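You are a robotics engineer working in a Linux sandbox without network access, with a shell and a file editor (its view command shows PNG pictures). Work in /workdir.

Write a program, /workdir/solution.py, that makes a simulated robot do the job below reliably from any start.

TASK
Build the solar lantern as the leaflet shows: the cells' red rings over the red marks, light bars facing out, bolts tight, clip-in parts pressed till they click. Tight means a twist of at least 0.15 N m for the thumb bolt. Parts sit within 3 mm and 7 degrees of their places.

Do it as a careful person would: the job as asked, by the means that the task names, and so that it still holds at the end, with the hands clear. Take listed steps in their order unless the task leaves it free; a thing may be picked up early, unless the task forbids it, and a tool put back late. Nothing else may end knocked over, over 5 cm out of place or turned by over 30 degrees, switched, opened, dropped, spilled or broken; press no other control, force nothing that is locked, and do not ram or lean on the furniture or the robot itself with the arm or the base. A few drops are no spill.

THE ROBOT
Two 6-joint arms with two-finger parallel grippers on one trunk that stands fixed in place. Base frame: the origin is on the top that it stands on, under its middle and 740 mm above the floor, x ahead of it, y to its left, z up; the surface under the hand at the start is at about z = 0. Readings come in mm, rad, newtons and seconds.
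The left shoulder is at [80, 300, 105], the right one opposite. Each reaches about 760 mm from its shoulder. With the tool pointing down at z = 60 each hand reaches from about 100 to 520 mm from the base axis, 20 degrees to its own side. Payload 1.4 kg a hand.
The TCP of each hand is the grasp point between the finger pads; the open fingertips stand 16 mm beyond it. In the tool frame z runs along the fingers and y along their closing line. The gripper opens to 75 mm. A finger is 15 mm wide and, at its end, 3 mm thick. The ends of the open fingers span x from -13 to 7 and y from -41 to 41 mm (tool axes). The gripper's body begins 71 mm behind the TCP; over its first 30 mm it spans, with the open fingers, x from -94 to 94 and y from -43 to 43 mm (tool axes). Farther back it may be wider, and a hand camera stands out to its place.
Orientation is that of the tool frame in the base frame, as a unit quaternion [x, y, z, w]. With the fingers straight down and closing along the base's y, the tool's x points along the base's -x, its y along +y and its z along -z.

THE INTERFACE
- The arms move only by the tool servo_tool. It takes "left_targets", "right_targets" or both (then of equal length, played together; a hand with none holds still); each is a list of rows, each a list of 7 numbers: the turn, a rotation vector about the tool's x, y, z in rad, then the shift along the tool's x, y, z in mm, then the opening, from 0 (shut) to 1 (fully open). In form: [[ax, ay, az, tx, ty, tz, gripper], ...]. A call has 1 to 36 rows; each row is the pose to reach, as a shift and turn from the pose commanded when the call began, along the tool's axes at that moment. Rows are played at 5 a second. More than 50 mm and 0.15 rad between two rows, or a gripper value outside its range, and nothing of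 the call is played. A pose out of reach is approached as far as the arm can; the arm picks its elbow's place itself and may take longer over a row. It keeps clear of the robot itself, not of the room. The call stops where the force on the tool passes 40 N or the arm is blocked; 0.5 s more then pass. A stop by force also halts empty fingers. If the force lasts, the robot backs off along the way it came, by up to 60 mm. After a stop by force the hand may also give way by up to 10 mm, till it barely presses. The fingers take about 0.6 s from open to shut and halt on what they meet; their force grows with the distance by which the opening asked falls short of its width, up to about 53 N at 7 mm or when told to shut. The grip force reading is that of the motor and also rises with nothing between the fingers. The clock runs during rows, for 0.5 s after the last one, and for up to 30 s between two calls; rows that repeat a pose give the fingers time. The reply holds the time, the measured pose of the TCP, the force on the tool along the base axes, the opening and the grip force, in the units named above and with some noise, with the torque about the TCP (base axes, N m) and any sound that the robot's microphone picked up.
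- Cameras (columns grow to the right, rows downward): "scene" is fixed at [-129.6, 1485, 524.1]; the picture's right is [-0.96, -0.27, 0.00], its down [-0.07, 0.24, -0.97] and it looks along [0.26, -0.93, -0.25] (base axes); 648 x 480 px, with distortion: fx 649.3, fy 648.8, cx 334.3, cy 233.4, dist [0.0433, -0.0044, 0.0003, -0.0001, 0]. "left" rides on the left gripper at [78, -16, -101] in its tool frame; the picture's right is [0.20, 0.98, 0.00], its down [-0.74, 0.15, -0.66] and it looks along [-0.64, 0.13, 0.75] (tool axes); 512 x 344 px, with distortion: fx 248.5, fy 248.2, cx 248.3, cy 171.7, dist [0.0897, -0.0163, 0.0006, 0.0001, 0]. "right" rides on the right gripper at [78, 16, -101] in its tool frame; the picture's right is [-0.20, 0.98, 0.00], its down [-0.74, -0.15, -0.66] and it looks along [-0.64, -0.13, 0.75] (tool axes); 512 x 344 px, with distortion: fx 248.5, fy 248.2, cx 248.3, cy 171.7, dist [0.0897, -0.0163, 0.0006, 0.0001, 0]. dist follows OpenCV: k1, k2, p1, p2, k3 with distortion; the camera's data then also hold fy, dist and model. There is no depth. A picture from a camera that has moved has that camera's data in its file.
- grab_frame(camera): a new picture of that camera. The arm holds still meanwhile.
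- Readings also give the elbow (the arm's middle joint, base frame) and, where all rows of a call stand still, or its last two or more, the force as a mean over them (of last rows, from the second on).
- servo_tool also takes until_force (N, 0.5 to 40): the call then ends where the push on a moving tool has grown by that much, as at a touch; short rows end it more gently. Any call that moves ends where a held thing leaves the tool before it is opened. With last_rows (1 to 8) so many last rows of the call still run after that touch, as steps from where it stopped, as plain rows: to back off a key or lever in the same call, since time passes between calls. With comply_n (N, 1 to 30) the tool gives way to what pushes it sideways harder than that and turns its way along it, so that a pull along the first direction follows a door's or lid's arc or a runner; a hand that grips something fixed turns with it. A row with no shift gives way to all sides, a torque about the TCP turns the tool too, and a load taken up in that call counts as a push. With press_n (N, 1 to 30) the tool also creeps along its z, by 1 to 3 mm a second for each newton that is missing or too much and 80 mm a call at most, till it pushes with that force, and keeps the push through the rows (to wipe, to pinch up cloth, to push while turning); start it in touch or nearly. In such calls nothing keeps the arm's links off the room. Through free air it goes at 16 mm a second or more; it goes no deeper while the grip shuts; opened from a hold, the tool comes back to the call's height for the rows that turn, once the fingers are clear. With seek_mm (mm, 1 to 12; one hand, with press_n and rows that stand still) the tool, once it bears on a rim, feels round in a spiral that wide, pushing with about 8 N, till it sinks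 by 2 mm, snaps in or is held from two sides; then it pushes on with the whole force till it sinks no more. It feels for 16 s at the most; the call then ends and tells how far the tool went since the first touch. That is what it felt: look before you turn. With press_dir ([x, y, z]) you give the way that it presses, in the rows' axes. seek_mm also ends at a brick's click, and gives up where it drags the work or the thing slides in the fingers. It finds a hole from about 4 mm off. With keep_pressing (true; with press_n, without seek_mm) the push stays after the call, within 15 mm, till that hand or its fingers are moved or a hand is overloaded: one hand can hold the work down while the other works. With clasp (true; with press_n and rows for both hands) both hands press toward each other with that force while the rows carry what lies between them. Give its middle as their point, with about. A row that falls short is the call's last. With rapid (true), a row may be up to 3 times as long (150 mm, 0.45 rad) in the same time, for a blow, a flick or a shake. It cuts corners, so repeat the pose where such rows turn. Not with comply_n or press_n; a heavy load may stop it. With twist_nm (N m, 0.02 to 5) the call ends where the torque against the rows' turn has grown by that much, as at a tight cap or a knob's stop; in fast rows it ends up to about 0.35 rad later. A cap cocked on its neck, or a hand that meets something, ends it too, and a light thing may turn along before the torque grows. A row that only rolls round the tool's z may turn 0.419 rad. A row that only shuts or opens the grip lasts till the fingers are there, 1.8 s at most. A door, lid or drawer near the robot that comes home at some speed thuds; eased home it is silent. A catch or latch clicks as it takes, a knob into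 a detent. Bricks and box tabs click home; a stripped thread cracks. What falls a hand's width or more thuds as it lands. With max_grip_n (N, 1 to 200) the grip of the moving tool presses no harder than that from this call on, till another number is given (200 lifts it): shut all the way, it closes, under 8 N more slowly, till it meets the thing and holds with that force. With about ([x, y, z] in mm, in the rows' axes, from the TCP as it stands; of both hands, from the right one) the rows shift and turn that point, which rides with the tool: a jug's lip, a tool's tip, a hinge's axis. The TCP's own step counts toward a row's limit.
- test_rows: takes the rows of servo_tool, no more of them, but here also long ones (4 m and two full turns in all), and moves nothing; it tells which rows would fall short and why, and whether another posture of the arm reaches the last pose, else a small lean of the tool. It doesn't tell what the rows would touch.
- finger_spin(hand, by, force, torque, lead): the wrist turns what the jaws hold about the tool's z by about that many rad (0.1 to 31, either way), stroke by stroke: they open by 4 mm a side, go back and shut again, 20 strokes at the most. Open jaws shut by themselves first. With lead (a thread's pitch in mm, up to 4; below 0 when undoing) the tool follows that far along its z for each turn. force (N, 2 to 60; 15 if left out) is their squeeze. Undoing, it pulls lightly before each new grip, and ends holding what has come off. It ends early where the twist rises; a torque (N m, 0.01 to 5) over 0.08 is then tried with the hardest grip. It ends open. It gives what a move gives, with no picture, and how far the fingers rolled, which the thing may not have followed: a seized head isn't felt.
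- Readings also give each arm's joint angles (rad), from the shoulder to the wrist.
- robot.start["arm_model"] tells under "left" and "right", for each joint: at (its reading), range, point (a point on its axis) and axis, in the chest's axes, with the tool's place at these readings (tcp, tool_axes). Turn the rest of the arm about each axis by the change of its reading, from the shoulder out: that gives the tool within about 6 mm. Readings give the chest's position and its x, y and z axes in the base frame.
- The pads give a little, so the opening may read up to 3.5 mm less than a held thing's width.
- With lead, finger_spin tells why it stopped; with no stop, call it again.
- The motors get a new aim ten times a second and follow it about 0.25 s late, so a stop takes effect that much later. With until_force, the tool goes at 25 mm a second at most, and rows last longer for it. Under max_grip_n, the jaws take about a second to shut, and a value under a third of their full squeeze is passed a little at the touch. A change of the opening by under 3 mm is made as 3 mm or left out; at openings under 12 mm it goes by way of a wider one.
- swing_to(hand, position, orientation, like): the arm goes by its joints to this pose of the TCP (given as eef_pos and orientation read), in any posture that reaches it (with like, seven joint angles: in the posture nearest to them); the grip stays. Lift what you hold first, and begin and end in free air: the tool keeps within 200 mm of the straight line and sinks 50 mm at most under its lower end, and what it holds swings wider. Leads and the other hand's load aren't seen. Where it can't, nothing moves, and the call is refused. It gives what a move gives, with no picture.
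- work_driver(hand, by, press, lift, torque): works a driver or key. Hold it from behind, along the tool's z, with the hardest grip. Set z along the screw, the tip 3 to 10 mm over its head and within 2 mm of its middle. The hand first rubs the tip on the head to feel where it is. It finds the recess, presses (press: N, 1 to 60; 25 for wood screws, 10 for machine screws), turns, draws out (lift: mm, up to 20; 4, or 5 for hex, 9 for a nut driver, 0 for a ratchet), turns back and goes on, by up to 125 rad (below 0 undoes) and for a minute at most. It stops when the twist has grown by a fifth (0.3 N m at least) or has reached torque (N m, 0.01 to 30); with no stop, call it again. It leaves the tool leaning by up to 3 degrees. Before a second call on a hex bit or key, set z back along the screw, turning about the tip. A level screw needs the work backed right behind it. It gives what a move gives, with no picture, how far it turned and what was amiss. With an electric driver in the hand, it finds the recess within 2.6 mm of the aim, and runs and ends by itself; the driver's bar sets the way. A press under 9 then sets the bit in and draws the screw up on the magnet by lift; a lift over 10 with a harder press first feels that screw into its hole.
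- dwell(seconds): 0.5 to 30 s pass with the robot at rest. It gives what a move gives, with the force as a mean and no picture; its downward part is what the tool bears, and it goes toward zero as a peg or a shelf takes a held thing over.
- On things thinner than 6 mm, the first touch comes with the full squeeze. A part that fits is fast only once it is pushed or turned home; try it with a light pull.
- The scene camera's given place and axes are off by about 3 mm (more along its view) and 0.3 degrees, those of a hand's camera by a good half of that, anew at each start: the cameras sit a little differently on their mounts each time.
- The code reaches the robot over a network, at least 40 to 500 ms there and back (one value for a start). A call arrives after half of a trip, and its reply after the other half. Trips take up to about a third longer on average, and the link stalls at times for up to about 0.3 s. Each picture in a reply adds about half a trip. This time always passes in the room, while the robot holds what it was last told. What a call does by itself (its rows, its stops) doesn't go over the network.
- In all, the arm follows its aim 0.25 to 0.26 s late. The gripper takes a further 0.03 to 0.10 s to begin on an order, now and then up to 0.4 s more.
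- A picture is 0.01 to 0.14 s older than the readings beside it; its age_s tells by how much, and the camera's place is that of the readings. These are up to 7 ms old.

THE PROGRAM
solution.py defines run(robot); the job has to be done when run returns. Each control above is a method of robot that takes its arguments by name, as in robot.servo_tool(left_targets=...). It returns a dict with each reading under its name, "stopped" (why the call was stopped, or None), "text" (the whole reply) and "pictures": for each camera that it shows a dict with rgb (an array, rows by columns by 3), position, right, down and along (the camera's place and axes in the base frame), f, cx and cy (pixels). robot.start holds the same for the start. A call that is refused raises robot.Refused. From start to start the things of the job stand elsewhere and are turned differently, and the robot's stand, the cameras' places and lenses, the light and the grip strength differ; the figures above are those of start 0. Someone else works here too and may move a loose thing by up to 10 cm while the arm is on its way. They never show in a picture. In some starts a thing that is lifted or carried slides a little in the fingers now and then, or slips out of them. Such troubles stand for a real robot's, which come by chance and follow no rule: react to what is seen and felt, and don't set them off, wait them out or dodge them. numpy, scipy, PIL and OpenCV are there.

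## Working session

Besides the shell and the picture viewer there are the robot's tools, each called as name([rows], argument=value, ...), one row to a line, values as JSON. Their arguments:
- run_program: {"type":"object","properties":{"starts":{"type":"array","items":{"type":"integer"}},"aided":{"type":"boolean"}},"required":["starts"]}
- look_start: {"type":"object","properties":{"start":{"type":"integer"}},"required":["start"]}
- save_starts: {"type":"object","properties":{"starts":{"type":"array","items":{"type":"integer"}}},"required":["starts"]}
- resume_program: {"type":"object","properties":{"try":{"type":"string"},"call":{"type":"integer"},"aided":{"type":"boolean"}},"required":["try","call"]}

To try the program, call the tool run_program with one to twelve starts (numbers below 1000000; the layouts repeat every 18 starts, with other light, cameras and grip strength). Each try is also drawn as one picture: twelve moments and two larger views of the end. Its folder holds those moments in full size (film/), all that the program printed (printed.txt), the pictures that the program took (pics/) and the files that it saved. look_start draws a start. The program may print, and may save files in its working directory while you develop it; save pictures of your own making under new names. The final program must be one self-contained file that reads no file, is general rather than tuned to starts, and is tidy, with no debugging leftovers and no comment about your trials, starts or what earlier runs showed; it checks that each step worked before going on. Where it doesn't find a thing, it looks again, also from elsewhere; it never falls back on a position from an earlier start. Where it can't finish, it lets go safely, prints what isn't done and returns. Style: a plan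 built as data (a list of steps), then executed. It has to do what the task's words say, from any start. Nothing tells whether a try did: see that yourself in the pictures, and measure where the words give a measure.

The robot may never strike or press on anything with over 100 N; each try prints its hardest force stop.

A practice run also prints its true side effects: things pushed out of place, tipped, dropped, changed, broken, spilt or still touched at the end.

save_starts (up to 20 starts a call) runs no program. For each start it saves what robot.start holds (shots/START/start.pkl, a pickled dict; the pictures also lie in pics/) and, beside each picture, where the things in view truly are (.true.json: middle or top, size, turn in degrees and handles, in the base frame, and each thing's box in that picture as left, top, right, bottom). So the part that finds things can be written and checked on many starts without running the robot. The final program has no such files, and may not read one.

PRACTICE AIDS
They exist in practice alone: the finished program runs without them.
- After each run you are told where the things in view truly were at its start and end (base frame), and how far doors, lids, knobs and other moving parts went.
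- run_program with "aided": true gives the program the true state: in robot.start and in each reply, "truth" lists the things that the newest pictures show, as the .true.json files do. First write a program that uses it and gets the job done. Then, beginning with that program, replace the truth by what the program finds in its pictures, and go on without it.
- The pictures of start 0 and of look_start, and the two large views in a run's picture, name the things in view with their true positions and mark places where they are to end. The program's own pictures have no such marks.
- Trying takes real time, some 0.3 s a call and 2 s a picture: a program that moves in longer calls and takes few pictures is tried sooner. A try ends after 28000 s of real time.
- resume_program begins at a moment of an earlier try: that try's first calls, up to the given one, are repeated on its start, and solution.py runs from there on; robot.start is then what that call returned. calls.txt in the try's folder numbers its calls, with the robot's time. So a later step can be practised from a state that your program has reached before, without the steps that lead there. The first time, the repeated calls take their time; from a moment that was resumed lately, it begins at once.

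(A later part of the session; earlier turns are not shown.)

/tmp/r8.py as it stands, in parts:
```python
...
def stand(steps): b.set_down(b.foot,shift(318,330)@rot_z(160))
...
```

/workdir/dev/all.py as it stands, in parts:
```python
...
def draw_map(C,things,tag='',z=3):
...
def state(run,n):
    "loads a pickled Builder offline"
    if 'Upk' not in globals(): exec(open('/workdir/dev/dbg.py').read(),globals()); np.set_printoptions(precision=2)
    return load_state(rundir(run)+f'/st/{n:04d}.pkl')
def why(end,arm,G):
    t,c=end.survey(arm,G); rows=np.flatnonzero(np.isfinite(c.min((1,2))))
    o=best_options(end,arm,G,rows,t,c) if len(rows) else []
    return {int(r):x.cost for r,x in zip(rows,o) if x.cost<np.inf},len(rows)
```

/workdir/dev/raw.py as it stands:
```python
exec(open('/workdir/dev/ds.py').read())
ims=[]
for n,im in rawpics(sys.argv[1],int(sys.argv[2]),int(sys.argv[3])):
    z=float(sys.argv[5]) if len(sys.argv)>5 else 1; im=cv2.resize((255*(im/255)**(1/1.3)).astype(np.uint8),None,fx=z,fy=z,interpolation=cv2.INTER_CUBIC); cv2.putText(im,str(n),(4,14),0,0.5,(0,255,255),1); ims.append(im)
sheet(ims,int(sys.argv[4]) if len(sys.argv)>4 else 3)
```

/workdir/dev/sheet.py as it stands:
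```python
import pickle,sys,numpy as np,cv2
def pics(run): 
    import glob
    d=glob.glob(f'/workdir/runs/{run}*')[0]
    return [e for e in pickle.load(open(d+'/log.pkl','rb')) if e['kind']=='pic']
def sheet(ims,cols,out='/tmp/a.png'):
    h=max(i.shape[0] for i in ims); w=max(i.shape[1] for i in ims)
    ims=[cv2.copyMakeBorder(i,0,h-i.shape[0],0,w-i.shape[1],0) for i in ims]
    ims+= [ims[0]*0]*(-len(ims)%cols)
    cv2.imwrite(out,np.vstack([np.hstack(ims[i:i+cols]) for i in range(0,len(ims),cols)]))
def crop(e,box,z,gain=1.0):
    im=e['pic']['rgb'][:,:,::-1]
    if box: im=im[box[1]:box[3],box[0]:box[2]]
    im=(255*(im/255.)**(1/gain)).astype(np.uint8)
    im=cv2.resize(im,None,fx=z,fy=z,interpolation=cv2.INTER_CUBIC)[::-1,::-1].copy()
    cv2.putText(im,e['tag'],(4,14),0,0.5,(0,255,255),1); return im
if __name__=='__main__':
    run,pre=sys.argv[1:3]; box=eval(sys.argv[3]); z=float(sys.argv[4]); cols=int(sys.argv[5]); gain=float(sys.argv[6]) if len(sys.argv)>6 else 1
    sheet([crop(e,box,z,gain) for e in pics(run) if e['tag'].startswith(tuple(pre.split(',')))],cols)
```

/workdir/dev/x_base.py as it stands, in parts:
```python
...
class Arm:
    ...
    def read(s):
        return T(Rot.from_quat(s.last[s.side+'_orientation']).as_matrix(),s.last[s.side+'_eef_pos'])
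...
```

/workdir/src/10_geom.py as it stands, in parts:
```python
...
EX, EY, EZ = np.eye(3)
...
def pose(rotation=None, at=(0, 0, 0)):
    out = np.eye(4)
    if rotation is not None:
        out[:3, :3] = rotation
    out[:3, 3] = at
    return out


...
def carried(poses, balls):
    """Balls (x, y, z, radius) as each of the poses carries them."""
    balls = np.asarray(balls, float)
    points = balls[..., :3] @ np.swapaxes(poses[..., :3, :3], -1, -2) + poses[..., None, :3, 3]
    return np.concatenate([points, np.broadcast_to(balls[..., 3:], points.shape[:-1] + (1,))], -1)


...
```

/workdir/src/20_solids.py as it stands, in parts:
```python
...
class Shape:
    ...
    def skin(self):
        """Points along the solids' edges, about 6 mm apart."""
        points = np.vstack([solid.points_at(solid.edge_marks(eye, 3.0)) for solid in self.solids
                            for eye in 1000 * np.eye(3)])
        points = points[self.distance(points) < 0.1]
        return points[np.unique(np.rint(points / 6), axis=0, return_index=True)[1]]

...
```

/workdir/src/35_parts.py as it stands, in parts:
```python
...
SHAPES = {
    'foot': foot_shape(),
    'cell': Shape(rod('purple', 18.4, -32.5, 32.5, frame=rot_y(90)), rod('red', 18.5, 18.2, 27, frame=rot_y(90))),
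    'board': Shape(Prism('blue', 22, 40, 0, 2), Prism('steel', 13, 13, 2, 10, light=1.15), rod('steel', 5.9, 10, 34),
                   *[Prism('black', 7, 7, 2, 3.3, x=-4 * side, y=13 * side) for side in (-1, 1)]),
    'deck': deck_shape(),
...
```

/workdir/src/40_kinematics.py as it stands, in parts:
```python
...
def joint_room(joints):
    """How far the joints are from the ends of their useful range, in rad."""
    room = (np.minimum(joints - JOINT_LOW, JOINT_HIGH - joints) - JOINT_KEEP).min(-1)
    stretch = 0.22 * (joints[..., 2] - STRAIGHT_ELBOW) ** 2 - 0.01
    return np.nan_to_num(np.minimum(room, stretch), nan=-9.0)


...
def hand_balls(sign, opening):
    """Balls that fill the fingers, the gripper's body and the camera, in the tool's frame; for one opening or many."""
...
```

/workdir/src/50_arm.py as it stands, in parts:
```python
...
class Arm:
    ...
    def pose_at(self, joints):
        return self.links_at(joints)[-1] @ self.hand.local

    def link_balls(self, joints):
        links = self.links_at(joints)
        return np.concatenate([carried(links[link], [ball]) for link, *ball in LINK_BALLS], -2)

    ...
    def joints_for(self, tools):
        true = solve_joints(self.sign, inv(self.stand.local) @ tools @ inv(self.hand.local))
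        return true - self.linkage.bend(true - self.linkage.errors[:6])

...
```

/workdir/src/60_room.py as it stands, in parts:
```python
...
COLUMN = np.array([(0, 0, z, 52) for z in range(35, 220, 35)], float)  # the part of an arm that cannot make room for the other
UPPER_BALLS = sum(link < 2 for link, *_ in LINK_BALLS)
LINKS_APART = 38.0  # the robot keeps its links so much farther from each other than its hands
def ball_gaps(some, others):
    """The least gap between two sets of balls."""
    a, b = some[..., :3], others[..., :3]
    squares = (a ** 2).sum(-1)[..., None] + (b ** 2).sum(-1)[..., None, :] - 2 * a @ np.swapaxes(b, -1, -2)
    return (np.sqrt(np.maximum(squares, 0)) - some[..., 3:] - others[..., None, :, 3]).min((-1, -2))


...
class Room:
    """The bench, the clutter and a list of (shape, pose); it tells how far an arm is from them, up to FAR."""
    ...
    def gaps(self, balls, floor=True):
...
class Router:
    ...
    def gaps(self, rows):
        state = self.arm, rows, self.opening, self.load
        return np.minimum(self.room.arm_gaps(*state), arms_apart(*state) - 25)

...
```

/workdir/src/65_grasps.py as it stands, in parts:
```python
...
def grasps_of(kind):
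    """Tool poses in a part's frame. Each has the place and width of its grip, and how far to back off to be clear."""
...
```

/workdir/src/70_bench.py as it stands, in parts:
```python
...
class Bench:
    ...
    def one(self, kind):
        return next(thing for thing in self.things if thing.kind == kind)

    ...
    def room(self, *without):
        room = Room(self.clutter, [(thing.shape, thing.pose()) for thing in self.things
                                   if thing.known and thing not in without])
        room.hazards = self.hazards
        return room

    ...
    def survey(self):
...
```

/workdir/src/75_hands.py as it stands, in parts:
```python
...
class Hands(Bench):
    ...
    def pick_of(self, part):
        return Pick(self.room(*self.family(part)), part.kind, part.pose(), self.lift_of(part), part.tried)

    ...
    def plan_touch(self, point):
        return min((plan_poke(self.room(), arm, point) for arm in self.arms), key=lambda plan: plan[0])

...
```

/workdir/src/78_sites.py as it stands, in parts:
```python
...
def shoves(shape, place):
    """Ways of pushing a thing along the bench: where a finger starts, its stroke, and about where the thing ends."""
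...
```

View /workdir/runs/030_start47/film.png

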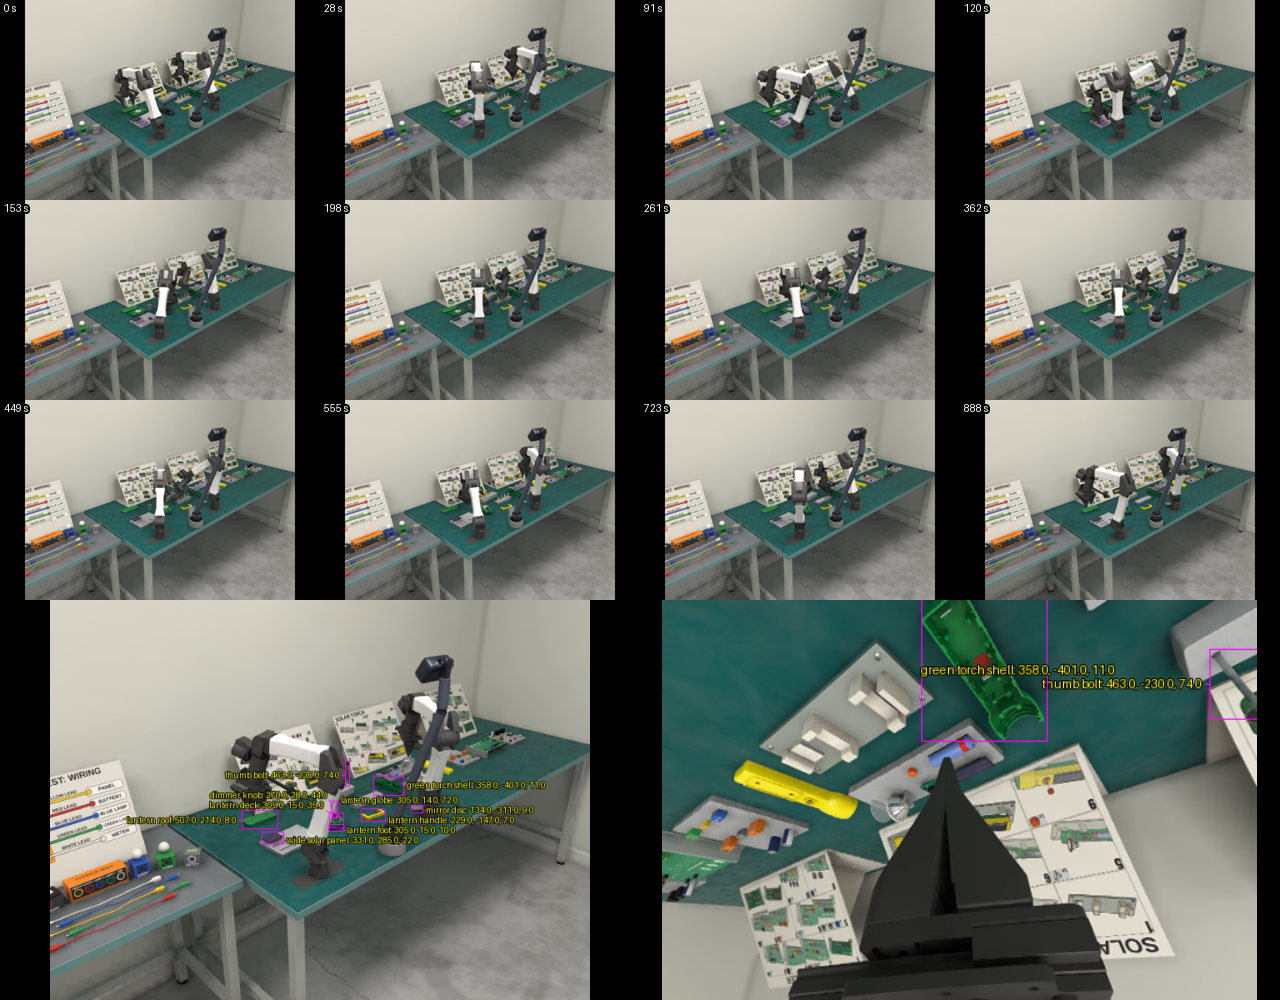

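```bash
cd /workdir && cat src/78_sites.py src/40_kinematics.py; cat dev/all.py; ls runs/030_start47/st
```

```text
# ---------------------------------------------------------------- choosing places on the bench

REGRASP, HANDOVER = 6.0, 16.0  # what it costs to change the grip on the bench and in the air
SPARE_PLACES = [(x, y) for x in range(180, 461, 56) for y in range(-330, 451, 60)]
LAYS = {'stopper': [UPRIGHT, rot_y(5), rot_y(9)]}  # how a part is let go on the bench, if not as it usually lies


def lying(shape, way):
    """A shape's pose when it is turned in some way and touches the bench."""
    return shift(z=shape.floor(way)) @ way


def settled(shape, place):
    """The pose that a shape comes to when it is let go on the bench with a small tilt."""
    up = place[2, :3]
    face = np.eye(3)[np.argmax(np.abs(up))] * np.sign(up[np.argmax(np.abs(up))])
    out = place @ pose(turn(unit(np.cross(face, up)) * np.arccos(min(1.0, face @ up))))
    out[2, 3] = shape.floor(out)
    return out


def shoves(shape, place):
    """Ways of pushing a thing along the bench: where a finger starts, its stroke, and about where the thing ends."""
    middle = apply(place, shape.middle)
    skin = apply(place, shape.skin) - middle
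    ways = [sign * unit(axis * (1, 1, 0)) for axis in place[:3, :3].T if abs(axis[2]) < 0.5 for sign in (1, -1)]
    for length, share, way, run_up in itertools.product((40, 65), (0.75, -0.75, 0), ways, (14, 26)):
        side = np.cross(EZ, way)
        lever, hold = share * (skin @ side).max(), (shape.reach / 2) ** 2
        if 0 < abs(lever) < 30:  # too short to turn the thing for sure
            continue
        step = length / (lever ** 2 + hold)
        start = middle * (1, 1, 0) + lever * side + ((skin @ way).min() - run_up) * way
        yield start, (length + run_up - 6) * way, shift(*middle + step * hold * way) @ spin(2, -step * lever) @ shift(*-middle) @ place


def free_spots(room, shape, rest, places, headings, clear=14):
    """Poses on the bare bench at which a shape has room, and a cost for what stands near them."""
    spots = np.array([shift(x, y) @ rot_z(heading) for x, y in places for heading in headings])
    skin = spread_over(apply(rest, shape.skin), 80)
    skin[:, 2] = 0
    bare = room.clutter.is_bare(carried(spots, np.c_[skin, skin[:, 2]])[..., :3].reshape(-1, 3)).reshape(len(spots), -1)
    gaps = room.gaps(carried(spots, np.c_[skin + 22 * EZ, np.full(len(skin), 8)]), floor=False)
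    low = room.gaps(carried(spots, np.c_[skin + 6 * EZ, np.zeros(len(skin))]), floor=False)
    rows = (low > clear) & (gaps > clear - 8) & (bare.mean(1) > 0.3)
    funnel = [(*apply(rest, shape.middle)[:2], z, radius) for z, radius in ((45, 70), (100, 100), (160, 130))]
    crowding = sum(np.maximum(10 - room.gaps(carried(spots[rows], [ball]), floor=False), 0) for ball in funnel)
    return spots[rows], crowding / 25 + (FAR - low[rows]) / 4


def table_grasps(arm, kind, grasps, rest):
    """The grasps' costs with the part lying free on the bench."""
    tools = rest @ some_twins(kind) @ grasps.tool[:, None]
    gaps = Room(None, []).gaps(carried(tools, hand_balls(arm.sign, grasps.width[:, None] + 10)))
    return gap_costs(gaps, 0.8).min(1)
# ---------------------------------------------------------------- the arms' build

JOINT_LOW = np.array([-2.583, -1.536, 0.035, -1.536, 0.035, -2.059])
JOINT_HIGH = np.array([3.019, 2.059, 3.054, 1.536, 3.107, 2.059])
JOINT_KEEP = np.array([0.1, 0.1, 0.42, 0.03, 0.25, 0.04])
UPPER_ARM, FOREARM, WRIST = 264.0, np.array([245.0, 0.0, 60.0]), 74.0
STRAIGHT_ELBOW = np.arctan2(FOREARM[2], FOREARM[0])
TIP = 16.5
FINGER = np.array([  # z, far x, near x, inner y, outer y
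    (TIP, -5, 6, 0, 2.6), (0, -19, 7, 0, 6.5), (-35, -52, 9.5, 0.4, 15.5), (-55, -92, 11, 0.9, 23), (-71, -92, 12, 1, 23)])
FINGER_EDGE = np.array([(7.95, 0, 12.66), (7.95, 1.64, 12.66), (8.16, 6.28, -14), (8.14, 20.9, -49.1)])  # the camera's side


def spin(axis, angles):
    """Turns about the axis 0, 1 or 2, as an array of poses."""
    out = np.zeros(np.shape(angles) + (4, 4))
    a, b = (axis + 1) % 3, (axis + 2) % 3
    out[..., axis, axis] = out[..., 3, 3] = 1
    out[..., a, a] = out[..., b, b] = np.cos(angles)
    out[..., b, a] = np.sin(angles)
    out[..., a, b] = -out[..., b, a]
    return out


def link_poses(sign, joints):
    """The six links and the tool in the frame of the arm's stand. The sign is -1 for the left arm."""
    q = np.moveaxis(joints, -1, 0)
    steps = (shift(0, 0, 105) @ spin(2, sign * q[0]), shift(20) @ spin(1, q[1]),
             shift(0, 0, UPPER_ARM) @ spin(1, q[2] - np.pi / 2), shift(*FOREARM) @ spin(1, q[3]),
             shift(WRIST) @ spin(2, sign * (np.pi / 2 - q[4])), spin(0, sign * q[5]), shift(166.3, 0, -44) @ rot_y(90))
    return list(itertools.accumulate(steps, np.matmul))


def joint_screws(sign, joints):
    """The twist of the tool, in its own axes, for a turn of each joint."""
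    *links, tool = link_poses(sign, joints)
    axes = (sign * EZ, EY, EY, EY, -sign * EZ, sign * EX)
    return np.array([adjoint(inv(tool) @ link)[:, 3:] @ axis for link, axis in zip(links, axes)]).T


def solve_joints(sign, tools):
    """The joints for tool poses in the frame of the arm's stand; NaN where there are none."""
    wrist = tools[..., :3, :] @ (-44, 0, -166.3, 1) - (0, 0, 105)
    swivel = np.arctan2(wrist[..., 1], wrist[..., 0])
    rest = spin(2, -swivel) @ tools
    side = np.arcsin(np.clip(rest[..., 1, 2], -1, 1))
    pitch = (np.arctan2(-rest[..., 2, 2], rest[..., 0, 2]) + 2) % (2 * np.pi) - 2
    rest = spin(2, -side) @ spin(1, -pitch) @ rest
    out = norm(wrist[..., :2]) - 20 - WRIST * np.cos(pitch)
    up = wrist[..., 2] + WRIST * np.sin(pitch)
    fore = norm(FOREARM)
    cosine = (out ** 2 + up ** 2 - UPPER_ARM ** 2 - fore ** 2) / (2 * UPPER_ARM * fore)
    bend = np.arccos(np.where(np.abs(cosine) < 0.995, cosine, np.nan))
    shoulder = np.arctan2(out, up) - np.arctan2(fore * np.sin(bend), UPPER_ARM + fore * cosine)
    elbow = bend + STRAIGHT_ELBOW
    return np.stack([sign * swivel, shoulder, elbow, pitch - shoulder - elbow + np.pi / 2, np.pi / 2 - sign * side,
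                     sign * np.arctan2(rest[..., 2, 1], rest[..., 1, 1])], -1)


def joint_room(joints):
    """How far the joints are from the ends of their useful range, in rad."""
    room = (np.minimum(joints - JOINT_LOW, JOINT_HIGH - joints) - JOINT_KEEP).min(-1)
    stretch = 0.22 * (joints[..., 2] - STRAIGHT_ELBOW) ** 2 - 0.01
    return np.nan_to_num(np.minimum(room, stretch), nan=-9.0)


def finger_shape():
    """The finger on the tool's +y side when shut, a little larger than it is, and the rail it runs on."""
    grown = FINGER + (0, -0.7, 0.7, -0.4, 0.7)
    grown[0, 0] += 0.7
    return [[(x, y, cut[0]) for cut in pair for x in cut[1:3] for y in cut[3:]] for pair in zip(grown, grown[1:])]


def finger_balls():
    """Balls (x, y, z, radius) that fill the finger on the tool's +y side when shut."""
    balls, z = [], TIP - 1.3
    while z > -71:
        far, near, inner, outer = (np.interp(-z, -FINGER[:, 0], FINGER[:, k]) for k in range(1, 5))
        radius = (outer - inner) / 2
        pitch = max(3.0, 1.2 * radius)
        xs = np.linspace(far + radius, near - 0.8 * radius, int((near - far) / pitch) + 1)
        balls += [(x, inner + radius, z, radius) for x in xs]
        z -= pitch
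    for z in (-12, -24, -35, -45, -55, -66):
        far, near, inner, outer = (np.interp(-z, -FINGER[:, 0], FINGER[:, k]) for k in range(1, 5))
        balls += [(far, inner + 1, z, 1), (far, outer, z, 1), (near, outer, z, 1)]
    return np.array(balls)


def hand_balls(sign, opening):
    """Balls that fill the fingers, the gripper's body and the camera, in the tool's frame; for one opening or many."""
    body = [(x, y, -86, 20) for x in (-74, -53, -31, -10) for y in (-28, 0, 28)]
    body += [(x, y, z, 1) for x in (-94, 10) for y in (-43, 0, 43) for z in (-71, -101)]
    body += [(-44, 0, z, 38) for z in (-115, -140, -165)]
    body += [(x, sign * (x + 44) / 8, -116, 12) for x in (0, 18, 36, 54)] + [(84, 16 * sign, -108, 21)]
    finger = padded(FINGER_BALLS) + np.asarray(opening)[..., None, None] * (0, 0.5, 0, 0)
    body = np.broadcast_to(padded(np.array(body, float)), finger.shape[:-2] + (len(body), 4))
    return np.concatenate([finger, finger * (1, -1, 1, 1), body], -2)


def padded(balls):
    """The farther from the fingers' ends, the less surely the hand's place is known."""
    return balls + np.clip(0.035 * (norm(balls[:, :3] - TIP * EZ) - 35), 0, 4)[:, None] * (0, 0, 0, 1)


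FINGER_BALLS = finger_balls()
FINGERS = [Shape(*[Hull('finger', np.array(points) * (1, side, 1)) for points in finger_shape()]) for side in (-1, 1)]
RAIL = Shape(Prism('finger', 106, 130, -101, -66, x=-39))
LINK_BALLS = [  # link, then x, y, z and radius in its frame
    *[(0, 0, 0, z, 52) for z in (-70, -35, 0)], *[(1, 0, 0, z, 45) for z in range(45, 280, 44)],
    *[(2, x, 0, 60, 40) for x in range(40, 250, 41)], (3, 40, 0, 0, 40), (3, 74, 0, 0, 40), (3, 74, 0, 40, 36)]
import os; os.environ['OMP_NUM_THREADS']=os.environ['OPENBLAS_NUM_THREADS']='1'
import glob,pickle,sys,time,json
for f in sorted(glob.glob('/workdir/src/*.py')): exec(compile(open(f).read(),f,'exec'))
cv2.setNumThreads(1)
np.set_printoptions(precision=2,suppress=True,linewidth=170)
sys.path.insert(0,'/workdir/dev')
from sheet import sheet
def getlog(pat): return pickle.load(open(sorted(glob.glob(f'/workdir/runs/{pat}/log.pkl'))[-1],'rb'))
def survey_log(s): return getlog(f'00[89]_start{s}' if s<14 else f'010_start{s}')
def truths(log):
    T={}
    for n,k,r in log:
        for x in r.get('truth') or []: T[(x['name'],tuple(x['centre']))]=x
    return list(T.values())
def overlay(view,things,z=2,box=None,gain=1.3,tag='',only=None):
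    pic=view.picture; cam=view.camera(); P=[]
    for t in things:
        if t.known and (only is None or t in only) and view.share_in_sight(t.shape,t.pose())>0:
            P.append(Outline(pic,cam,view.scene(t,things),2.0).pixels)
    P=np.vstack(P) if P else np.zeros((0,2))
    if box is None: box=(0,0,512,290) if only is None or not len(P) else np.r_[np.maximum(P.min(0)-15,0),np.minimum(P.max(0)+15,pic.size)].astype(int)
    if z>50: z=min(z/(box[2]-box[0]),0.75*z/(box[3]-box[1]))
    im=(255*(pic.rgb[box[1]:box[3],box[0]:box[2],::-1]/255)**(1/gain)).astype(np.uint8)
    im=cv2.resize(im,None,fx=z,fy=z,interpolation=cv2.INTER_CUBIC)
    for p in P:
        q=(p-box[:2]+0.5)*z-0.5
        cv2.circle(im,tuple(int(v) for v in np.rint(q*16)),9,(255,0,255),-1,cv2.LINE_AA,4)
    im=im[::-1,::-1].copy(); cv2.putText(im,tag,(4,14),0,0.5,(0,255,255),1); return im
class Stub: pass
def rundir(run):
    a,_,b=str(run).partition(':'); return sorted(glob.glob(f'/workdir/runs/{int(a):03d}_start{b or "*"}'))[-1]
def replay_survey(s):
    log=survey_log(s); R=Stub(); R.start=log[0][2]; B=Belief(); A={k:Arm(R,B,k) for k in('left','right')}; views=[]; A['left'].other,A['right'].other=A['right'],A['left']
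    for n,k,r in log[1:]:
        if n=='grab_frame': views.append(View(A[k['camera']],r['pictures'][k['camera']]))
        else: [a.take_reading(r) for a in A.values()]
    return log,B,A,views
def compare(view,things,t,size=200,tag=''):
    "real crop beside rendered crop"
    pic=view.picture; cam=view.camera(); P=pic.project(apply(inv(cam)@t.pose(),t.shape.skin)); c=(P.min(0)+P.max(0))/2; h=(P.max(0)-P.min(0)).max()/2+6
    g=np.linspace(h,-h,size); px=np.stack(np.meshgrid(g,g),-1)+c
    real=lookup(pic.rgb,px,cv2.INTER_CUBIC); col=trace(view.scene(t,things),cam[:3,3],pic.rays(px)@cam[:3,:3].T)[1].reshape(size,size,3)
    im=np.clip(np.vstack([real,col])[...,::-1],0,255).astype(np.uint8).copy(); cv2.putText(im,tag,(2,12),0,0.45,(0,255,255),1); return im
def draw_map(C,things,tag='',z=3):
    C.distance(np.zeros((1,3))); h=C.heights
    im=np.zeros(h.shape+(3,),np.uint8); im[C.bare]=(80,80,20); im[h>0]=cv2.applyColorMap(np.clip(h,0,255).astype(np.uint8),cv2.COLORMAP_AUTUMN)[h>0]; im[h>160]=(200,200,200)
    im=cv2.resize(im,None,fx=z,fy=z,interpolation=cv2.INTER_NEAREST)
    for t in things:
        if t.known:
            for p in apply(t.pose(),t.shape.skin):
                q=((p-GRID_LOW)/CELL+0.5)*z; im[int(np.clip(q[0],0,im.shape[0]-1)),int(np.clip(q[1],0,im.shape[1]-1))]=(255,255,0) if t.kind not in('handle','core','knob','stopper','disc','globe') else (255,0,255)
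    im=im[::-1,::-1].copy(); cv2.putText(im,tag,(4,14),0,0.5,(0,255,255),1); return im
def state(run,n):
    "loads a pickled Builder offline"
    if 'Upk' not in globals(): exec(open('/workdir/dev/dbg.py').read(),globals()); np.set_printoptions(precision=2)
    return load_state(rundir(run)+f'/st/{n:04d}.pkl')
def why(end,arm,G):
    t,c=end.survey(arm,G); rows=np.flatnonzero(np.isfinite(c.min((1,2))))
    o=best_options(end,arm,G,rows,t,c) if len(rows) else []
    return {int(r):x.cost for r,x in zip(rows,o) if x.cost<np.inf},len(rows)
0034.pkl
0051.pkl
0077.pkl
0102.pkl
0128.pkl
0141.pkl
0175.pkl
0238.pkl
0279.pkl
0308.pkl
0338.pkl
0363.pkl
0387.pkl
0412.pkl
0445.pkl
0447.pkl
0453.pkl
```

```bash
cd /workdir && cat > /tmp/a1.py <<'E'
exec(open('/workdir/dev/all.py').read())
b=state('30:47',453)
d=b.one('disc'); print(d.pose(), d.known)
G=grasps_of('disc'); print(len(G.cost))
pick=b.pick_of(d)
for arm in b.arms:
    t,c=pick.survey(arm,G); print(arm.name if hasattr(arm,'name') else arm.sign, np.isfinite(c).sum(), c.min())
    w,n=why(pick,arm,G); print(n,sorted(w.values())[:5])
    # reach only at the grasp
    tools=t.reshape(-1,4,4); tools=tools[(tools[:,2,2]<0.2)&(tools[:,2,3]>3)]
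    J=arm.joints_for(tools); r=joint_room(J); k=np.argsort(-r)[:5]
    for i in k: print(r[i],J[i],tools[i,:3,2],tools[i,:3,3])
print(SHAPES['disc'].skin.min(0),SHAPES['disc'].skin.max(0))
for start,stroke,goal in shoves(d.shape,d.pose()):
    cost,arm,tool,_=b.plan_touch(start+EZ)
    print(start,stroke,cost,arm.sign)
E
python3 /tmp/a1.py; grep -n "disc" src/35_parts.py; sed -n 1,120p src/60_room.py
```

```text
[[   0.98    0.22   -0.    124.34]
 [  -0.22    0.98    0.   -310.35]
 [   0.     -0.      1.      0.01]
 [   0.      0.      0.      1.  ]] True
300
-1 357 0.46891806224419913
62 []
0.5772378686049755 [ 1.43  0.74  1.87 -0.92  1.41  0.05] [ 0.04 -0.98 -0.21] [ 123.7  -295.69   16.13]
0.5716972347157012 [ 1.43  0.75  1.87 -0.92  1.41  0.05] [ 0.04 -0.98 -0.21] [ 123.77 -297.15   15.82]
0.5645081675737597 [ 1.52  0.75  1.86 -0.9   1.76  0.12] [ 0.29 -0.93 -0.21] [ 119.93 -296.35   16.13]
0.5643172183801565 [ 1.43  0.75  1.86 -0.92  1.41  0.05] [ 0.04 -0.98 -0.21] [ 123.85 -299.11   15.4 ]
0.5591334516391443 [ 1.52  0.75  1.85 -0.89  1.76  0.12] [ 0.29 -0.93 -0.21] [ 120.37 -297.75   15.82]
1 882 0.2626638439223229
78 []
0.29311494159306356 [-0.2   0.42  2.34  1.2   1.6   0.06] [-0.73  0.16 -0.67] [ 125.43 -310.59   14.02]
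0.2905536446094605 [-0.02  0.42  2.34  1.2   1.66  0.01] [-0.74 -0.03 -0.67] [ 125.46 -310.3    14.02]
0.28980952929915244 [-0.02  0.3   2.34  1.22  1.66  0.  ] [-0.67 -0.03 -0.74] [ 133.37 -309.95   23.05]
0.2885698149406408 [-0.2   0.3   2.34  1.22  1.6   0.06] [-0.65  0.14 -0.74] [ 133.16 -312.3    23.05]
0.28795750312856616 [ 0.17  0.4   2.34  1.22  1.72 -0.04] [-0.71 -0.22 -0.67] [ 129.66 -308.67   18.03]
[-24.45 -24.45   0.  ] [24.45 24.45 17.  ]
[  86.81 -302.02    0.  ] [ 46.86 -10.39   0.  ] inf -1
[  75.09 -299.42    0.  ] [ 58.58 -12.99   0.  ] inf -1
[ 161.88 -318.67    0.  ] [-46.86  10.39  -0.  ] 1.2596372067733013 1
[ 173.59 -321.27    0.  ] [-58.58  12.99  -0.  ] 0.8829130118598807 1
[ 116.02 -347.88    0.  ] [10.39 46.86 -0.  ] 3.0202568461807977 1
[ 113.42 -359.6     0.  ] [12.99 58.58 -0.  ] 2.1272573831189825 1
[ 132.67 -272.81    0.  ] [-10.39 -46.86   0.  ] 2.295371516729125 1
[ 135.27 -261.09    0.  ] [-12.99 -58.58   0.  ] 1.7210896573251397 1
[  86.81 -302.02    0.  ] [ 71.27 -15.81   0.  ] inf -1
[  75.09 -299.42    0.  ] [ 82.98 -18.4    0.  ] inf -1
[ 161.88 -318.67    0.  ] [-71.27  15.81  -0.  ] 1.2596372067733013 1
[ 173.59 -321.27    0.  ] [-82.98  18.4   -0.  ] 0.8829130118598807 1
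[ 116.02 -347.88    0.  ] [15.81 71.27 -0.  ] 3.0202568461807977 1
[ 113.42 -359.6     0.  ] [18.4  82.98 -0.  ] 2.1272573831189825 1
[ 132.67 -272.81    0.  ] [-15.81 -71.27   0.  ] 2.295371516729125 1
[ 135.27 -261.09    0.  ] [-18.4  -82.98   0.  ] 1.7210896573251397 1
70:    'disc': Shape(rod('steel', 49, 9, 17), rod('steel', 38, 0, 9)),
103:    'disc': Looks('grey', (0, 0, 16), 1500, 0, [UPRIGHT, OVER]),
# ---------------------------------------------------------------- room to move

FAR = 20.0
TRUNK = np.array([(0, 0, z, 58) for z in range(0, 500, 40)], float)
COLUMN = np.array([(0, 0, z, 52) for z in range(35, 220, 35)], float)  # the part of an arm that cannot make room for the other
UPPER_BALLS = sum(link < 2 for link, *_ in LINK_BALLS)
LINKS_APART = 38.0  # the robot keeps its links so much farther from each other than its hands


def ball_gaps(some, others):
    """The least gap between two sets of balls."""
    a, b = some[..., :3], others[..., :3]
    squares = (a ** 2).sum(-1)[..., None] + (b ** 2).sum(-1)[..., None, :] - 2 * a @ np.swapaxes(b, -1, -2)
    return (np.sqrt(np.maximum(squares, 0)) - some[..., 3:] - others[..., None, :, 3]).min((-1, -2))


def skin_balls(shape, place):
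    return np.c_[apply(place, shape.skin), np.zeros(len(shape.skin))]


class Balls:
    """Some balls as an obstacle, like a shape."""

    def __init__(self, balls):
        self.balls = balls
        self.low, self.high = (balls[:, :3] - balls[:, 3:]).min(0), (balls[:, :3] + balls[:, 3:]).max(0)
        self.middle, self.reach = (self.low + self.high) / 2, norm(self.high - self.low) / 2

    def distance(self, points):
        return np.concatenate([(cdist(some, self.balls[:, :3]) - self.balls[:, 3]).min(1)
                               for some in np.array_split(points, 1 + len(points) // 200)])


class Room:
    """The bench, the clutter and a list of (shape, pose); it tells how far an arm is from them, up to FAR."""

    def __init__(self, clutter, scene):
        self.clutter, self.scene = clutter, scene
        self.hazards = []

    def gaps(self, balls, floor=True):
        if not balls.size:
            return np.zeros(balls.shape[:-2])
        points, radii = balls[..., :3].reshape(-1, 3), balls[..., 3].ravel()
        gaps = np.minimum(points[:, 2] - radii if floor else FAR + 0 * radii, FAR)
        if self.clutter:
            gaps = np.minimum(gaps, self.clutter.distance(points) - radii)
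        low, high = (points - radii[:, None]).min(0) - FAR, (points + radii[:, None]).max(0) + FAR
        for shape, place in self.scene + self.hazards:
            middle = apply(place, shape.middle)
            if (middle + shape.reach < low).any() or (middle - shape.reach > high).any():
                continue
            local = apply(inv(place), points)
            over = np.maximum(np.maximum(shape.low - local, local - shape.high), 0)
            rows = np.flatnonzero(np.einsum('pk,pk->p', over, over) < np.maximum(gaps + radii, 1e-3) ** 2)
            if len(rows):
                gaps[rows] = np.minimum(gaps[rows], shape.distance(local[rows]) - radii[rows])
        return gaps.reshape(balls.shape[:-1]).min(-1)

    def arm_gaps(self, arm, joints, opening, load=None):
        """For rows of joint readings; the load is a set of balls in the tool's frame."""
        hand = hand_balls(arm.sign, opening)
        if load is not None:
            hand = np.concatenate([hand, np.broadcast_to(load, hand.shape[:-2] + load.shape)], -2)
        links, hand = arm.link_balls(joints), carried(arm.pose_at(joints), hand)
        moving = np.concatenate([links[:, UPPER_BALLS - 2:], hand], 1)
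        own = np.minimum(ball_gaps(hand[:, ::-3], links[:, :UPPER_BALLS]), ball_gaps(moving[:, ::-3], TRUNK))
        column = carried(arm.other.stand.local, COLUMN)
        other = np.minimum(ball_gaps(hand[:, ::-3], column), ball_gaps(links, column) - LINKS_APART)
        return np.minimum(self.gaps(moving), np.minimum(own - 10, other - 32))


def trunk_gaps(arm, tools):
    """Roughly how far a hand and its forearm are from the trunk."""
    balls = carried(tools, [(-44, 0, -166, 42), (-70, 0, -86, 48), (84, 0, -108, 36)])
    stand = arm.base[:2, 3]
    line = balls[..., 0, :2] - stand
    nearest = stand + line * np.clip(-line @ stand / norm(line) ** 2, 0, 1)[..., None]
    return np.minimum((norm(balls[..., :2]) - balls[..., 3]).min(-1), norm(nearest) - 42) - TRUNK[0, 3] - 10


def arms_apart(arm, joints, opening, load=None):
    """How far an arm would be from the other one, as that stands now."""
    def coarse(each, balls, extra):
        fingers = len(LINK_BALLS) + 2 * len(FINGER_BALLS)
        rows = np.r_[:len(LINK_BALLS), len(LINK_BALLS):fingers:5, fingers:balls.shape[-2]]
        return balls[..., rows, :] if extra is None else np.concatenate([balls[..., rows, :], extra], -2)

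    other = arm.other
    own = coarse(arm, arm.balls(joints, opening), None if load is None else carried(arm.pose_at(joints), load[::4]))
    held = skin_balls(other.held.shape, other.held.pose())[::4] if other.held else None
    others, links = coarse(other, other.balls(other.joints, other.width), held), len(LINK_BALLS)
    return np.minimum(ball_gaps(own, others), ball_gaps(own[:, :links], others[:links]) - LINKS_APART)


SWEEP = np.array([450, 500, 380, 300, 240, 130])  # about how far the hand's parts go for a rad of each joint


def posture(arm, swivel, radius, height, lean, roll):
    return arm.joints_for(arm.base @ rot_z(swivel) @ shift(radius, 0, height) @ rot_y(-lean) @ rot_z(roll) @ DOWN)


def waypoints(arm, start, end):
    """Postures by way of which an arm may get round things: its two ends raised, and high ones between."""
    points = []
    for joints in (start, end):
        tool = arm.pose_at(joints)
        points += [joints - (0, 0.1 * k, 0.04 * k, 0, 0, 0) for k in (1, 2, 4)]
        points += [arm.joints_for(shift(z=rise) @ tool) for rise in (30, 70)]
        points += [arm.joints_for(tool @ shift(z=-back)) for back in (30, 70)]
        for radius, height, lean in ((230, 170, 10), (260, 240, 30), (330, 320, 50)):
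            high = posture(arm, arm.sign * joints[0] / DEG, radius, height, lean, 0)
            points += [np.r_[joints[0], high[1:5], other[5]] for other in (start, end)]
    points += [(start + end) / 2 - (0, 0.15 * k, 0.05 * k, 0, 0, 0) for k in (1, 2, 3)]
    return [joints for joints in points if joint_room(joints) > 0]


class Router:
    """Finds corners in joint space from where an arm is to an end, clear of all."""
```

```bash
cd /workdir && cat > /tmp/a2.py <<'E'
exec(open('/workdir/dev/all.py').read())
b=state('30:47',453)
d=b.one('disc')
G=grasps_of('disc')
pick=b.pick_of(d)
for arm in b.arms:
    t,c=pick.survey(arm,G); ok=np.isfinite(c); tools=t[ok]; print(arm.sign,arm.base[:3,3],arm.stand.local[:3,3])
    J=arm.joints_for(tools); hand=carried(arm.pose_at(J),hand_balls(arm.sign,60.)); links=arm.link_balls(J)
    moving=np.concatenate([links[:, UPPER_BALLS - 2:], hand], 1)
    own=ball_gaps(hand[:, ::-3], links[:, :UPPER_BALLS])-10
    column = carried(arm.other.stand.local, COLUMN)
    other = np.minimum(ball_gaps(hand[:, ::-3], column), ball_gaps(links, column) - LINKS_APART)-32
    cl=Room(b.room(d).clutter,[]).gaps(moving); sc=Room(None,b.room(d).scene).gaps(moving)
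    tot=np.min([own,other,cl,sc],0)
    for i in np.argsort(-tot)[:8]: print(np.array([own[i],other[i],cl[i],sc[i]]),tools[i,:3,2],tools[i,:3,1],tools[i,:3,3],c[ok][i])
    print(' best without own', np.min([other,cl,sc],0).max(), 'best own',own.max())
cv2.imwrite('/tmp/a.png',draw_map(b.clutter,b.things,z=5))
E
python3 /tmp/a2.py; python3 dev/raw.py 30:47 447 451 2 1; cp /tmp/a.png /tmp/b.png; python3 /tmp/a2.py >/dev/null
```

```text
-1 [ 60. 300.   0.] [ 52.39 297.78  -2.24]
[239.13 -39.7  -38.76 -38.76] [-0.62 -0.67 -0.41] [ 0.74 -0.68  0.  ] [ 133.6  -300.24   19.11] 0.7592793948220368
[232.59 -40.31 -23.29 -24.82] [-0.59 -0.64 -0.5 ] [ 0.74 -0.68  0.  ] [ 133.12 -300.77   20.51] 0.7439890062579143
[239.21 -40.64 -39.37 -39.37] [-0.62 -0.67 -0.41] [ 0.74 -0.68  0.  ] [ 132.68 -301.25   18.5 ] 0.7605192139317032
[232.7  -41.14 -24.04 -24.04] [-0.59 -0.64 -0.5 ] [ 0.74 -0.68  0.  ] [ 132.24 -301.72   19.76] 0.7461756084106123
[239.32 -41.85 -40.18 -40.18] [-0.62 -0.67 -0.41] [ 0.74 -0.68  0.  ] [ 131.44 -302.6    17.69] 0.7622288361596623
[232.83 -42.33 -25.04 -25.04] [-0.59 -0.64 -0.5 ] [ 0.74 -0.68  0.  ] [ 131.07 -303.     18.76] 0.7492090645588634
[239.53 -44.07 -41.81 -41.81] [-0.62 -0.67 -0.41] [ 0.74 -0.68  0.  ] [ 128.97 -305.29   16.06] 0.7658522252169927
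[233.09 -45.03 -27.04 -27.04] [-0.59 -0.64 -0.5 ] [ 0.74 -0.68  0.  ] [ 128.73 -305.56   16.76] 0.7557075078346485
 best without own -39.70193995401591 best own 255.6335429173476
1 [  60. -300.    0.] [  58.49 -301.76   -1.49]
[-13.18 425.12 -13.34 -13.34] [-0.4   0.63 -0.67] [ 0.84  0.54 -0.  ] [ 130.33 -319.74   23.05] 0.5251622311742881
[-13.5  425.12  -2.29  -2.29] [-0.36  0.56 -0.74] [ 0.84  0.54 -0.  ] [ 129.74 -318.81   24.16] 0.41740616949565457
[-14.18 425.12  -3.41  -3.41] [-0.36  0.56 -0.74] [ 0.84  0.54 -0.  ] [ 129.2  -317.96   23.05] 0.41740616949565457
[-13.78 425.12 -14.34 -14.34] [-0.4   0.63 -0.67] [ 0.84  0.54 -0.  ] [ 129.73 -318.8    22.05] 0.5251622311742881
[-14.68 425.12   8.65   8.65] [-0.32  0.5  -0.81] [ 0.84  0.54 -0.  ] [ 129.08 -317.78   25.15] 0.34696637123460267
[-15.08 425.12  -4.89  -4.89] [-0.36  0.56 -0.74] [ 0.84  0.54 -0.  ] [ 128.48 -316.83   21.56] 0.41740616949565457
[-15.27 425.12   7.44   7.44] [-0.32  0.5  -0.81] [ 0.84  0.54 -0.  ] [ 128.61 -317.03   23.94] 0.35155571221262616
[-14.52 425.12 -15.68 -15.68] [-0.4   0.63 -0.67] [ 0.84  0.54 -0.  ] [ 128.93 -317.55   20.71] 0.5251622311742881
 best without own 10.870510864078092 best own -8.801817207075175
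```

View /tmp/b.png

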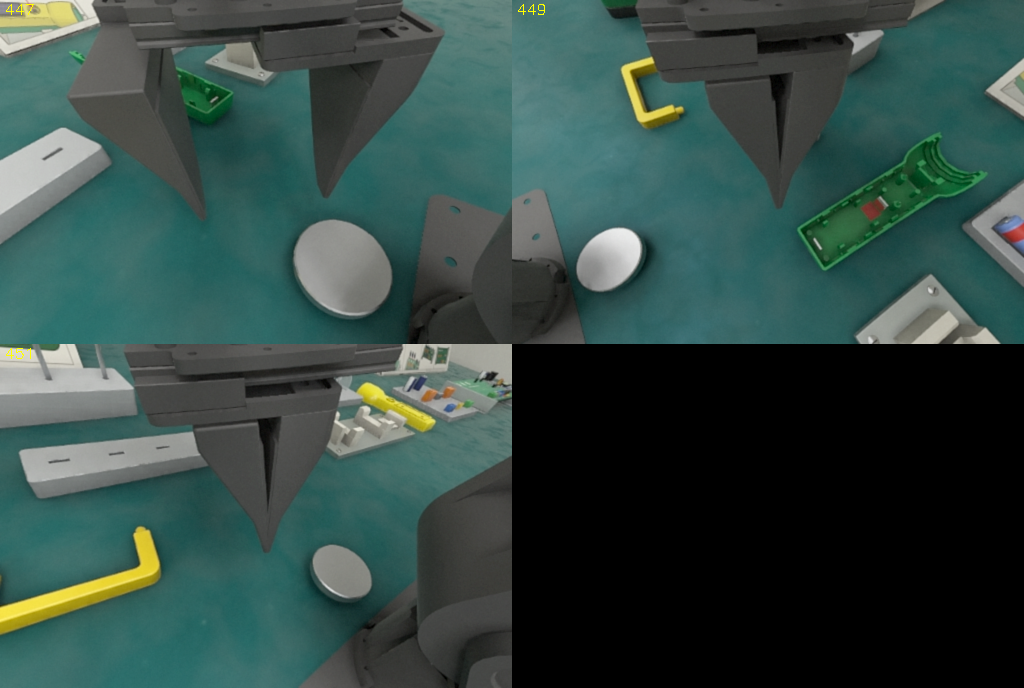

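```bash
cd /workdir && cat src/50_arm.py; grep -n "def load_state" -A14 dev/dbg.py; sed -n 440,456p runs/030_start47/calls.txt | cut -c1-150
```

```text
# ---------------------------------------------------------------- driving an arm

FULL_OPENING = 75.0
DOWN = rot_y(180)
REAL_JOINTS = [0, 1, 3, 4, 5, 6]
STIFFNESS = np.array([80, 80, 80, 10, 10, 10]) * 1000.0  # N mm per rad
FRICTION_LAG = np.array([0.25, 0.55, 0.42, 0.35, 0.4, 0.3]) * DEG
WANDER = spread_of(0.7, 0.7, 0.7, 0.17, 0.17, 0.17)


class Setback(Exception):
    """Something went wrong that another try may put right."""


def camera_pose(data):
    left, _, right = np.linalg.svd(np.column_stack([data['right'], data['down'], data['along']]))
    return pose(left @ right, data['position'])


class Arm:
    """One arm. Its joints are springs with friction, so the aim is led past the place that is wanted."""

    def __init__(self, robot, belief, side):
        self.robot, self.side, self.sign = robot, side, -1 if side == 'left' else 1
        model = robot.start['arm_model'][side]
        self.base = shift(*model['point'][0][:2])
        self.joints = self.aim = np.array(model['at'])[REAL_JOINTS]
        self.lens = Lens(robot.start['pictures'][side])
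        self.stand = Frame(belief, None, self.base, spread_of(10, 10, 4, 0.4, 0.4, 0.01))
        self.linkage = Linkage(belief, self.stand, self.sign)
        self.hand = Frame(belief, self.linkage, np.eye(4), WANDER)
        mount = inv(self.read_pose(self.joints)) @ camera_pose(robot.start['pictures'][side])
        self.camera = Frame(belief, self.hand, mount, spread_of(1.5, 1.5, 2.6, 0.15, 0.15, 0.15))
        self.linkage.set(self.joints)
        self.lag = np.array([FRICTION_LAG, -FRICTION_LAG])
        self.opening = self.width = self.held_width = FULL_OPENING
        self.adrift = True
        self.held = self.other = self.move = self.hold = None
        self.force = np.zeros(3)
        self.clicks = self.chances = 0

    def read_pose(self, joints):
        """The tool's pose as the robot itself reckons it."""
        return self.base @ link_poses(self.sign, joints)[-1]

    def links_at(self, joints):
        return [self.stand.local @ link for link in link_poses(self.sign, joints + self.linkage.bend(joints))]

    def pose_at(self, joints):
        return self.links_at(joints)[-1] @ self.hand.local

    def link_balls(self, joints):
        links = self.links_at(joints)
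        return np.concatenate([carried(links[link], [ball]) for link, *ball in LINK_BALLS], -2)

    def balls(self, joints, opening):
        return np.concatenate([self.link_balls(joints), carried(self.pose_at(joints), hand_balls(self.sign, opening))], -2)

    def joints_for(self, tools):
        true = solve_joints(self.sign, inv(self.stand.local) @ tools @ inv(self.hand.local))
        return true - self.linkage.bend(true - self.linkage.errors[:6])

    def settle(self, joints=None):
        """Tells the belief where the arm is; the farther it went, the less is known of its local error."""
        joints = self.joints if joints is None else joints
        if joints is self.linkage.settled is self.linkage.joints:
            return
        share = np.exp(-0.5 * (norm(joints - self.linkage.settled) / 0.5) ** 2)
        self.hand.local = step_of(share * twist_of(self.hand.local))
        self.hand.fade(share)
        self.hand.loosen((1 - share ** 2) * WANDER)
        self.linkage.settled = joints
        self.linkage.set(joints)

    def take_reading(self, reply):
        joints = np.array(reply[self.side + '_joint angles'])[REAL_JOINTS]
        told = pose(Rotation.from_quat(reply[self.side + '_orientation']).as_matrix(), reply[self.side + '_eef_pos'])
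        weight = 1 / np.array([0.06, 0.06, 0.06, 0.0006, 0.0006, 0.0006])
        screws = joint_screws(self.sign, joints) * weight[:, None]
        miss = twist_of(inv(self.read_pose(joints)) @ told) * weight
        self.joints = joints + np.linalg.solve(screws.T @ screws + np.eye(6) / 0.0003 ** 2, screws.T @ miss)
        self.linkage.set(self.joints)
        self.width = reply[self.side + '_gripper_width']
        self.force = np.array(reply.get(self.side + '_mean force') or reply[self.side + '_contact_force'])

    def order(self, control, **arguments):
        """Makes a call that moves this arm."""
        reply = getattr(self.robot, control)(**arguments)
        for arm in (self, self.other):
            if arm.side + '_joint angles' in reply:
                arm.take_reading(reply)
        self.clicks += bool(re.search('heard.*(snap|click)', reply['text']))
        if reply['stopped']:
            for arm in (self, self.other):
                arm.aim, arm.adrift = arm.joints, True
        elif 'out of reach' in reply['text'] and control == 'servo_tool':
            self.aim, self.adrift = self.joints, True
            self.anchor()
        if self.held and (self.width < max(self.held_width - 4, 0.4 * self.held_width) or 'left the tool' in reply['text']):
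            self.give_up()
        return reply

    def give_up(self):
        """What has slipped out and come to rest may still stand between the fingers."""
        part, self.held = self.held, None
        part.lose()
        self.grip(0)
        if self.width > 0.8:
            self.grip(self.width + 16)
            self.slide_to(self.hand.pose() @ shift(z=-self.move.back), 10)
        raise Setback(f'the {part.kind} slipped out of the fingers')

    def play(self, aims, opening=None, **options):
        """Commands the joints through these aims, five a second. Tells whether all were played."""
        self.opening = self.opening if opening is None else float(np.clip(opening, 0, FULL_OPENING))
        rows, last = [], self.aim
        for aim in aims:
            step = twist_of(inv(self.read_pose(last)) @ self.read_pose(aim))
            count = 1 + int(max(norm(step[:3]) / 46, norm(step[3:]) / 0.14))
            rows += list(np.linspace(last, aim, count + 1)[1:])
            last = aim
        for first in range(0, len(rows), 36):
            part = np.array(rows[first:first + 36])
            steps = [twist_of(step) for step in inv(self.read_pose(self.aim)) @ self.read_pose(part)]
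            targets = [[*step[3:].tolist(), *step[:3].tolist(), self.opening / FULL_OPENING] for step in steps]
            self.aim = aim = part[-1]
            self.order('servo_tool', **{self.side + '_targets': targets}, **options)
            if self.aim is not aim:
                return False
        return True

    def anchor(self):
        """Makes the commanded pose known again."""
        tool = self.read_pose(self.joints)
        joints = self.joints
        try:
            self.order('swing_to', hand=self.side, position=tool[:3, 3].tolist(), like=np.insert(joints, 2, 0).tolist(),
                       orientation=Rotation.from_matrix(tool[:3, :3]).as_quat().tolist())
        except self.robot.Refused:
            return
        self.aim, self.adrift = joints, False

    def led(self, path):
        """The aims that make the joints follow a path in spite of their friction."""
        aims, place, aim = [], self.joints, self.aim
        for joints in path:
            moving = np.abs(joints - place) > 0.02 * DEG
            aim = np.where(moving, joints + np.where(joints > place, *self.lag), aim)
            place = np.where(moving, joints, place)
            aims.append(aim)
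        return aims

    def follow(self, path, opening=None, free=True, **options):
        """Goes through these joint readings. In free air it learns how far the joints lag."""
        travel = path[-1] - ([self.joints] + list(path))[max(0, len(path) - 4)]
        aims = self.led(path)
        done = self.play(aims + aims[-1:], opening, **options)
        if done and free and np.abs(self.aim - self.joints).max() > 1.6 * DEG:
            self.adrift = True
        elif done and free:
            rows = np.array([travel > 0.5 * DEG, travel < -0.5 * DEG])
            self.lag = self.lag + 0.5 * rows * np.clip(self.aim - self.joints - self.lag, -0.5 * DEG, 0.5 * DEG)
        return done

    def joint_line(self, corners, pace=34.0):
        """Rows along straight lines in joint space, about pace mm apart and shorter at the end."""
        path = []
        for start, end in zip(corners, corners[1:]):
            tools = self.read_pose(np.linspace(start, end, 9))
            steps = np.array([twist_of(inv(a) @ b) for a, b in zip(tools, tools[1:])])
            length = 8 * max(norm(steps[:, :3]).max(), 300 * norm(steps[:, 3:]).max())
            path += list(np.linspace(start, end, 2 + int(length / pace))[1:])
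        return eased(corners[0], path)

    def straight_line(self, start, end, pace):
        """Rows along a straight line between two tool poses."""
        step = twist_of(inv(start) @ end)
        count = 1 + int(max(norm(step[:3]), 300 * norm(step[3:])) / pace)
        return list(self.joints_for(np.array([blend(start, end, (k + 1) / count) for k in range(count)])))

    def slide_to(self, tool, pace=15.0, **more):
        path = [joints for joints in self.straight_line(self.hand.pose(), tool, pace) if joint_room(joints) > -0.025]
        return bool(path) and self.follow(eased(self.joints, path), **more)

    def home_on(self, tool, within=0.7, tries=3):
        """Creeps up to a pose in free air."""
        for _ in range(tries):
            miss = self.joints_for(tool) - self.joints
            if not norm(self.hand.pose()[:3, 3] - tool[:3, 3]) > within or not np.isfinite(miss).all():
                break
            against = miss * (self.aim - self.joints) < 0
            across = np.where(miss > 0, *self.lag) * 0.8 - (self.aim - self.joints)
            step = miss + across * against * (np.abs(miss) > 0.06 * DEG)
            self.play([self.aim + 0.6 * step, self.aim + step])

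    def give(self, joints, force, point):
        """How far the joints' springs must be wound up to push with a force at a point in the tool's frame."""
        push = force @ self.pose_at(joints)[:3, :3]
        return joint_screws(self.sign, joints).T @ np.r_[push, np.cross(point, push)] / STIFFNESS

    def grip(self, opening, force=200):
        self.play([self.aim] * 4, opening, max_grip_n=force)


def eased(start, path):
    before = ([start] + path)[-2]
    return path[:-1] + [before + share * (path[-1] - before) for share in (0.7, 1.0)]
61:def load_state(path):
62-    DBG['n']=int(os.path.basename(path)[:4]); b=DBG['b']=Upk(io.BytesIO(zlib.decompress(open(path,'rb').read()))).load()
63-    b.foot.shape=foot_shape(b.marks); vars(b).setdefault('setbacks',Counter()); vars(b).setdefault('begun',{})
64-    return b
65-def wrap_(owner,name,pre=None,post=None,mute=False):
66-    f=getattr(owner,name); static=isinstance(vars(owner).get(name),staticmethod)
67-    def g(*a,**k):
68-        c=pre and pre(*a,**k); DBG['mute']+=mute
69-        try: r=f(*a,**k)
70-        finally: DBG['mute']-=mute
71-        if post: post(c,r,*a,**k)
72-        return r
73-    setattr(owner,name,staticmethod(g) if static else g)
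74-def true_of(thing):
75-    "truth beside belief, relative to the true foot"
440 821.9 s servo_tool
441 822.7 s servo_tool
442 824.3 s servo_tool
443 826.6 s servo_tool
444 826.7 s grab_frame
445 827.2 s grab_frame
446 833.3 s servo_tool
447 833.4 s grab_frame
448 839.8 s servo_tool
449 839.9 s grab_frame
450 848.1 s servo_tool
451 848.2 s grab_frame
452 885.5 s servo_tool
453 888.4 s servo_tool
```

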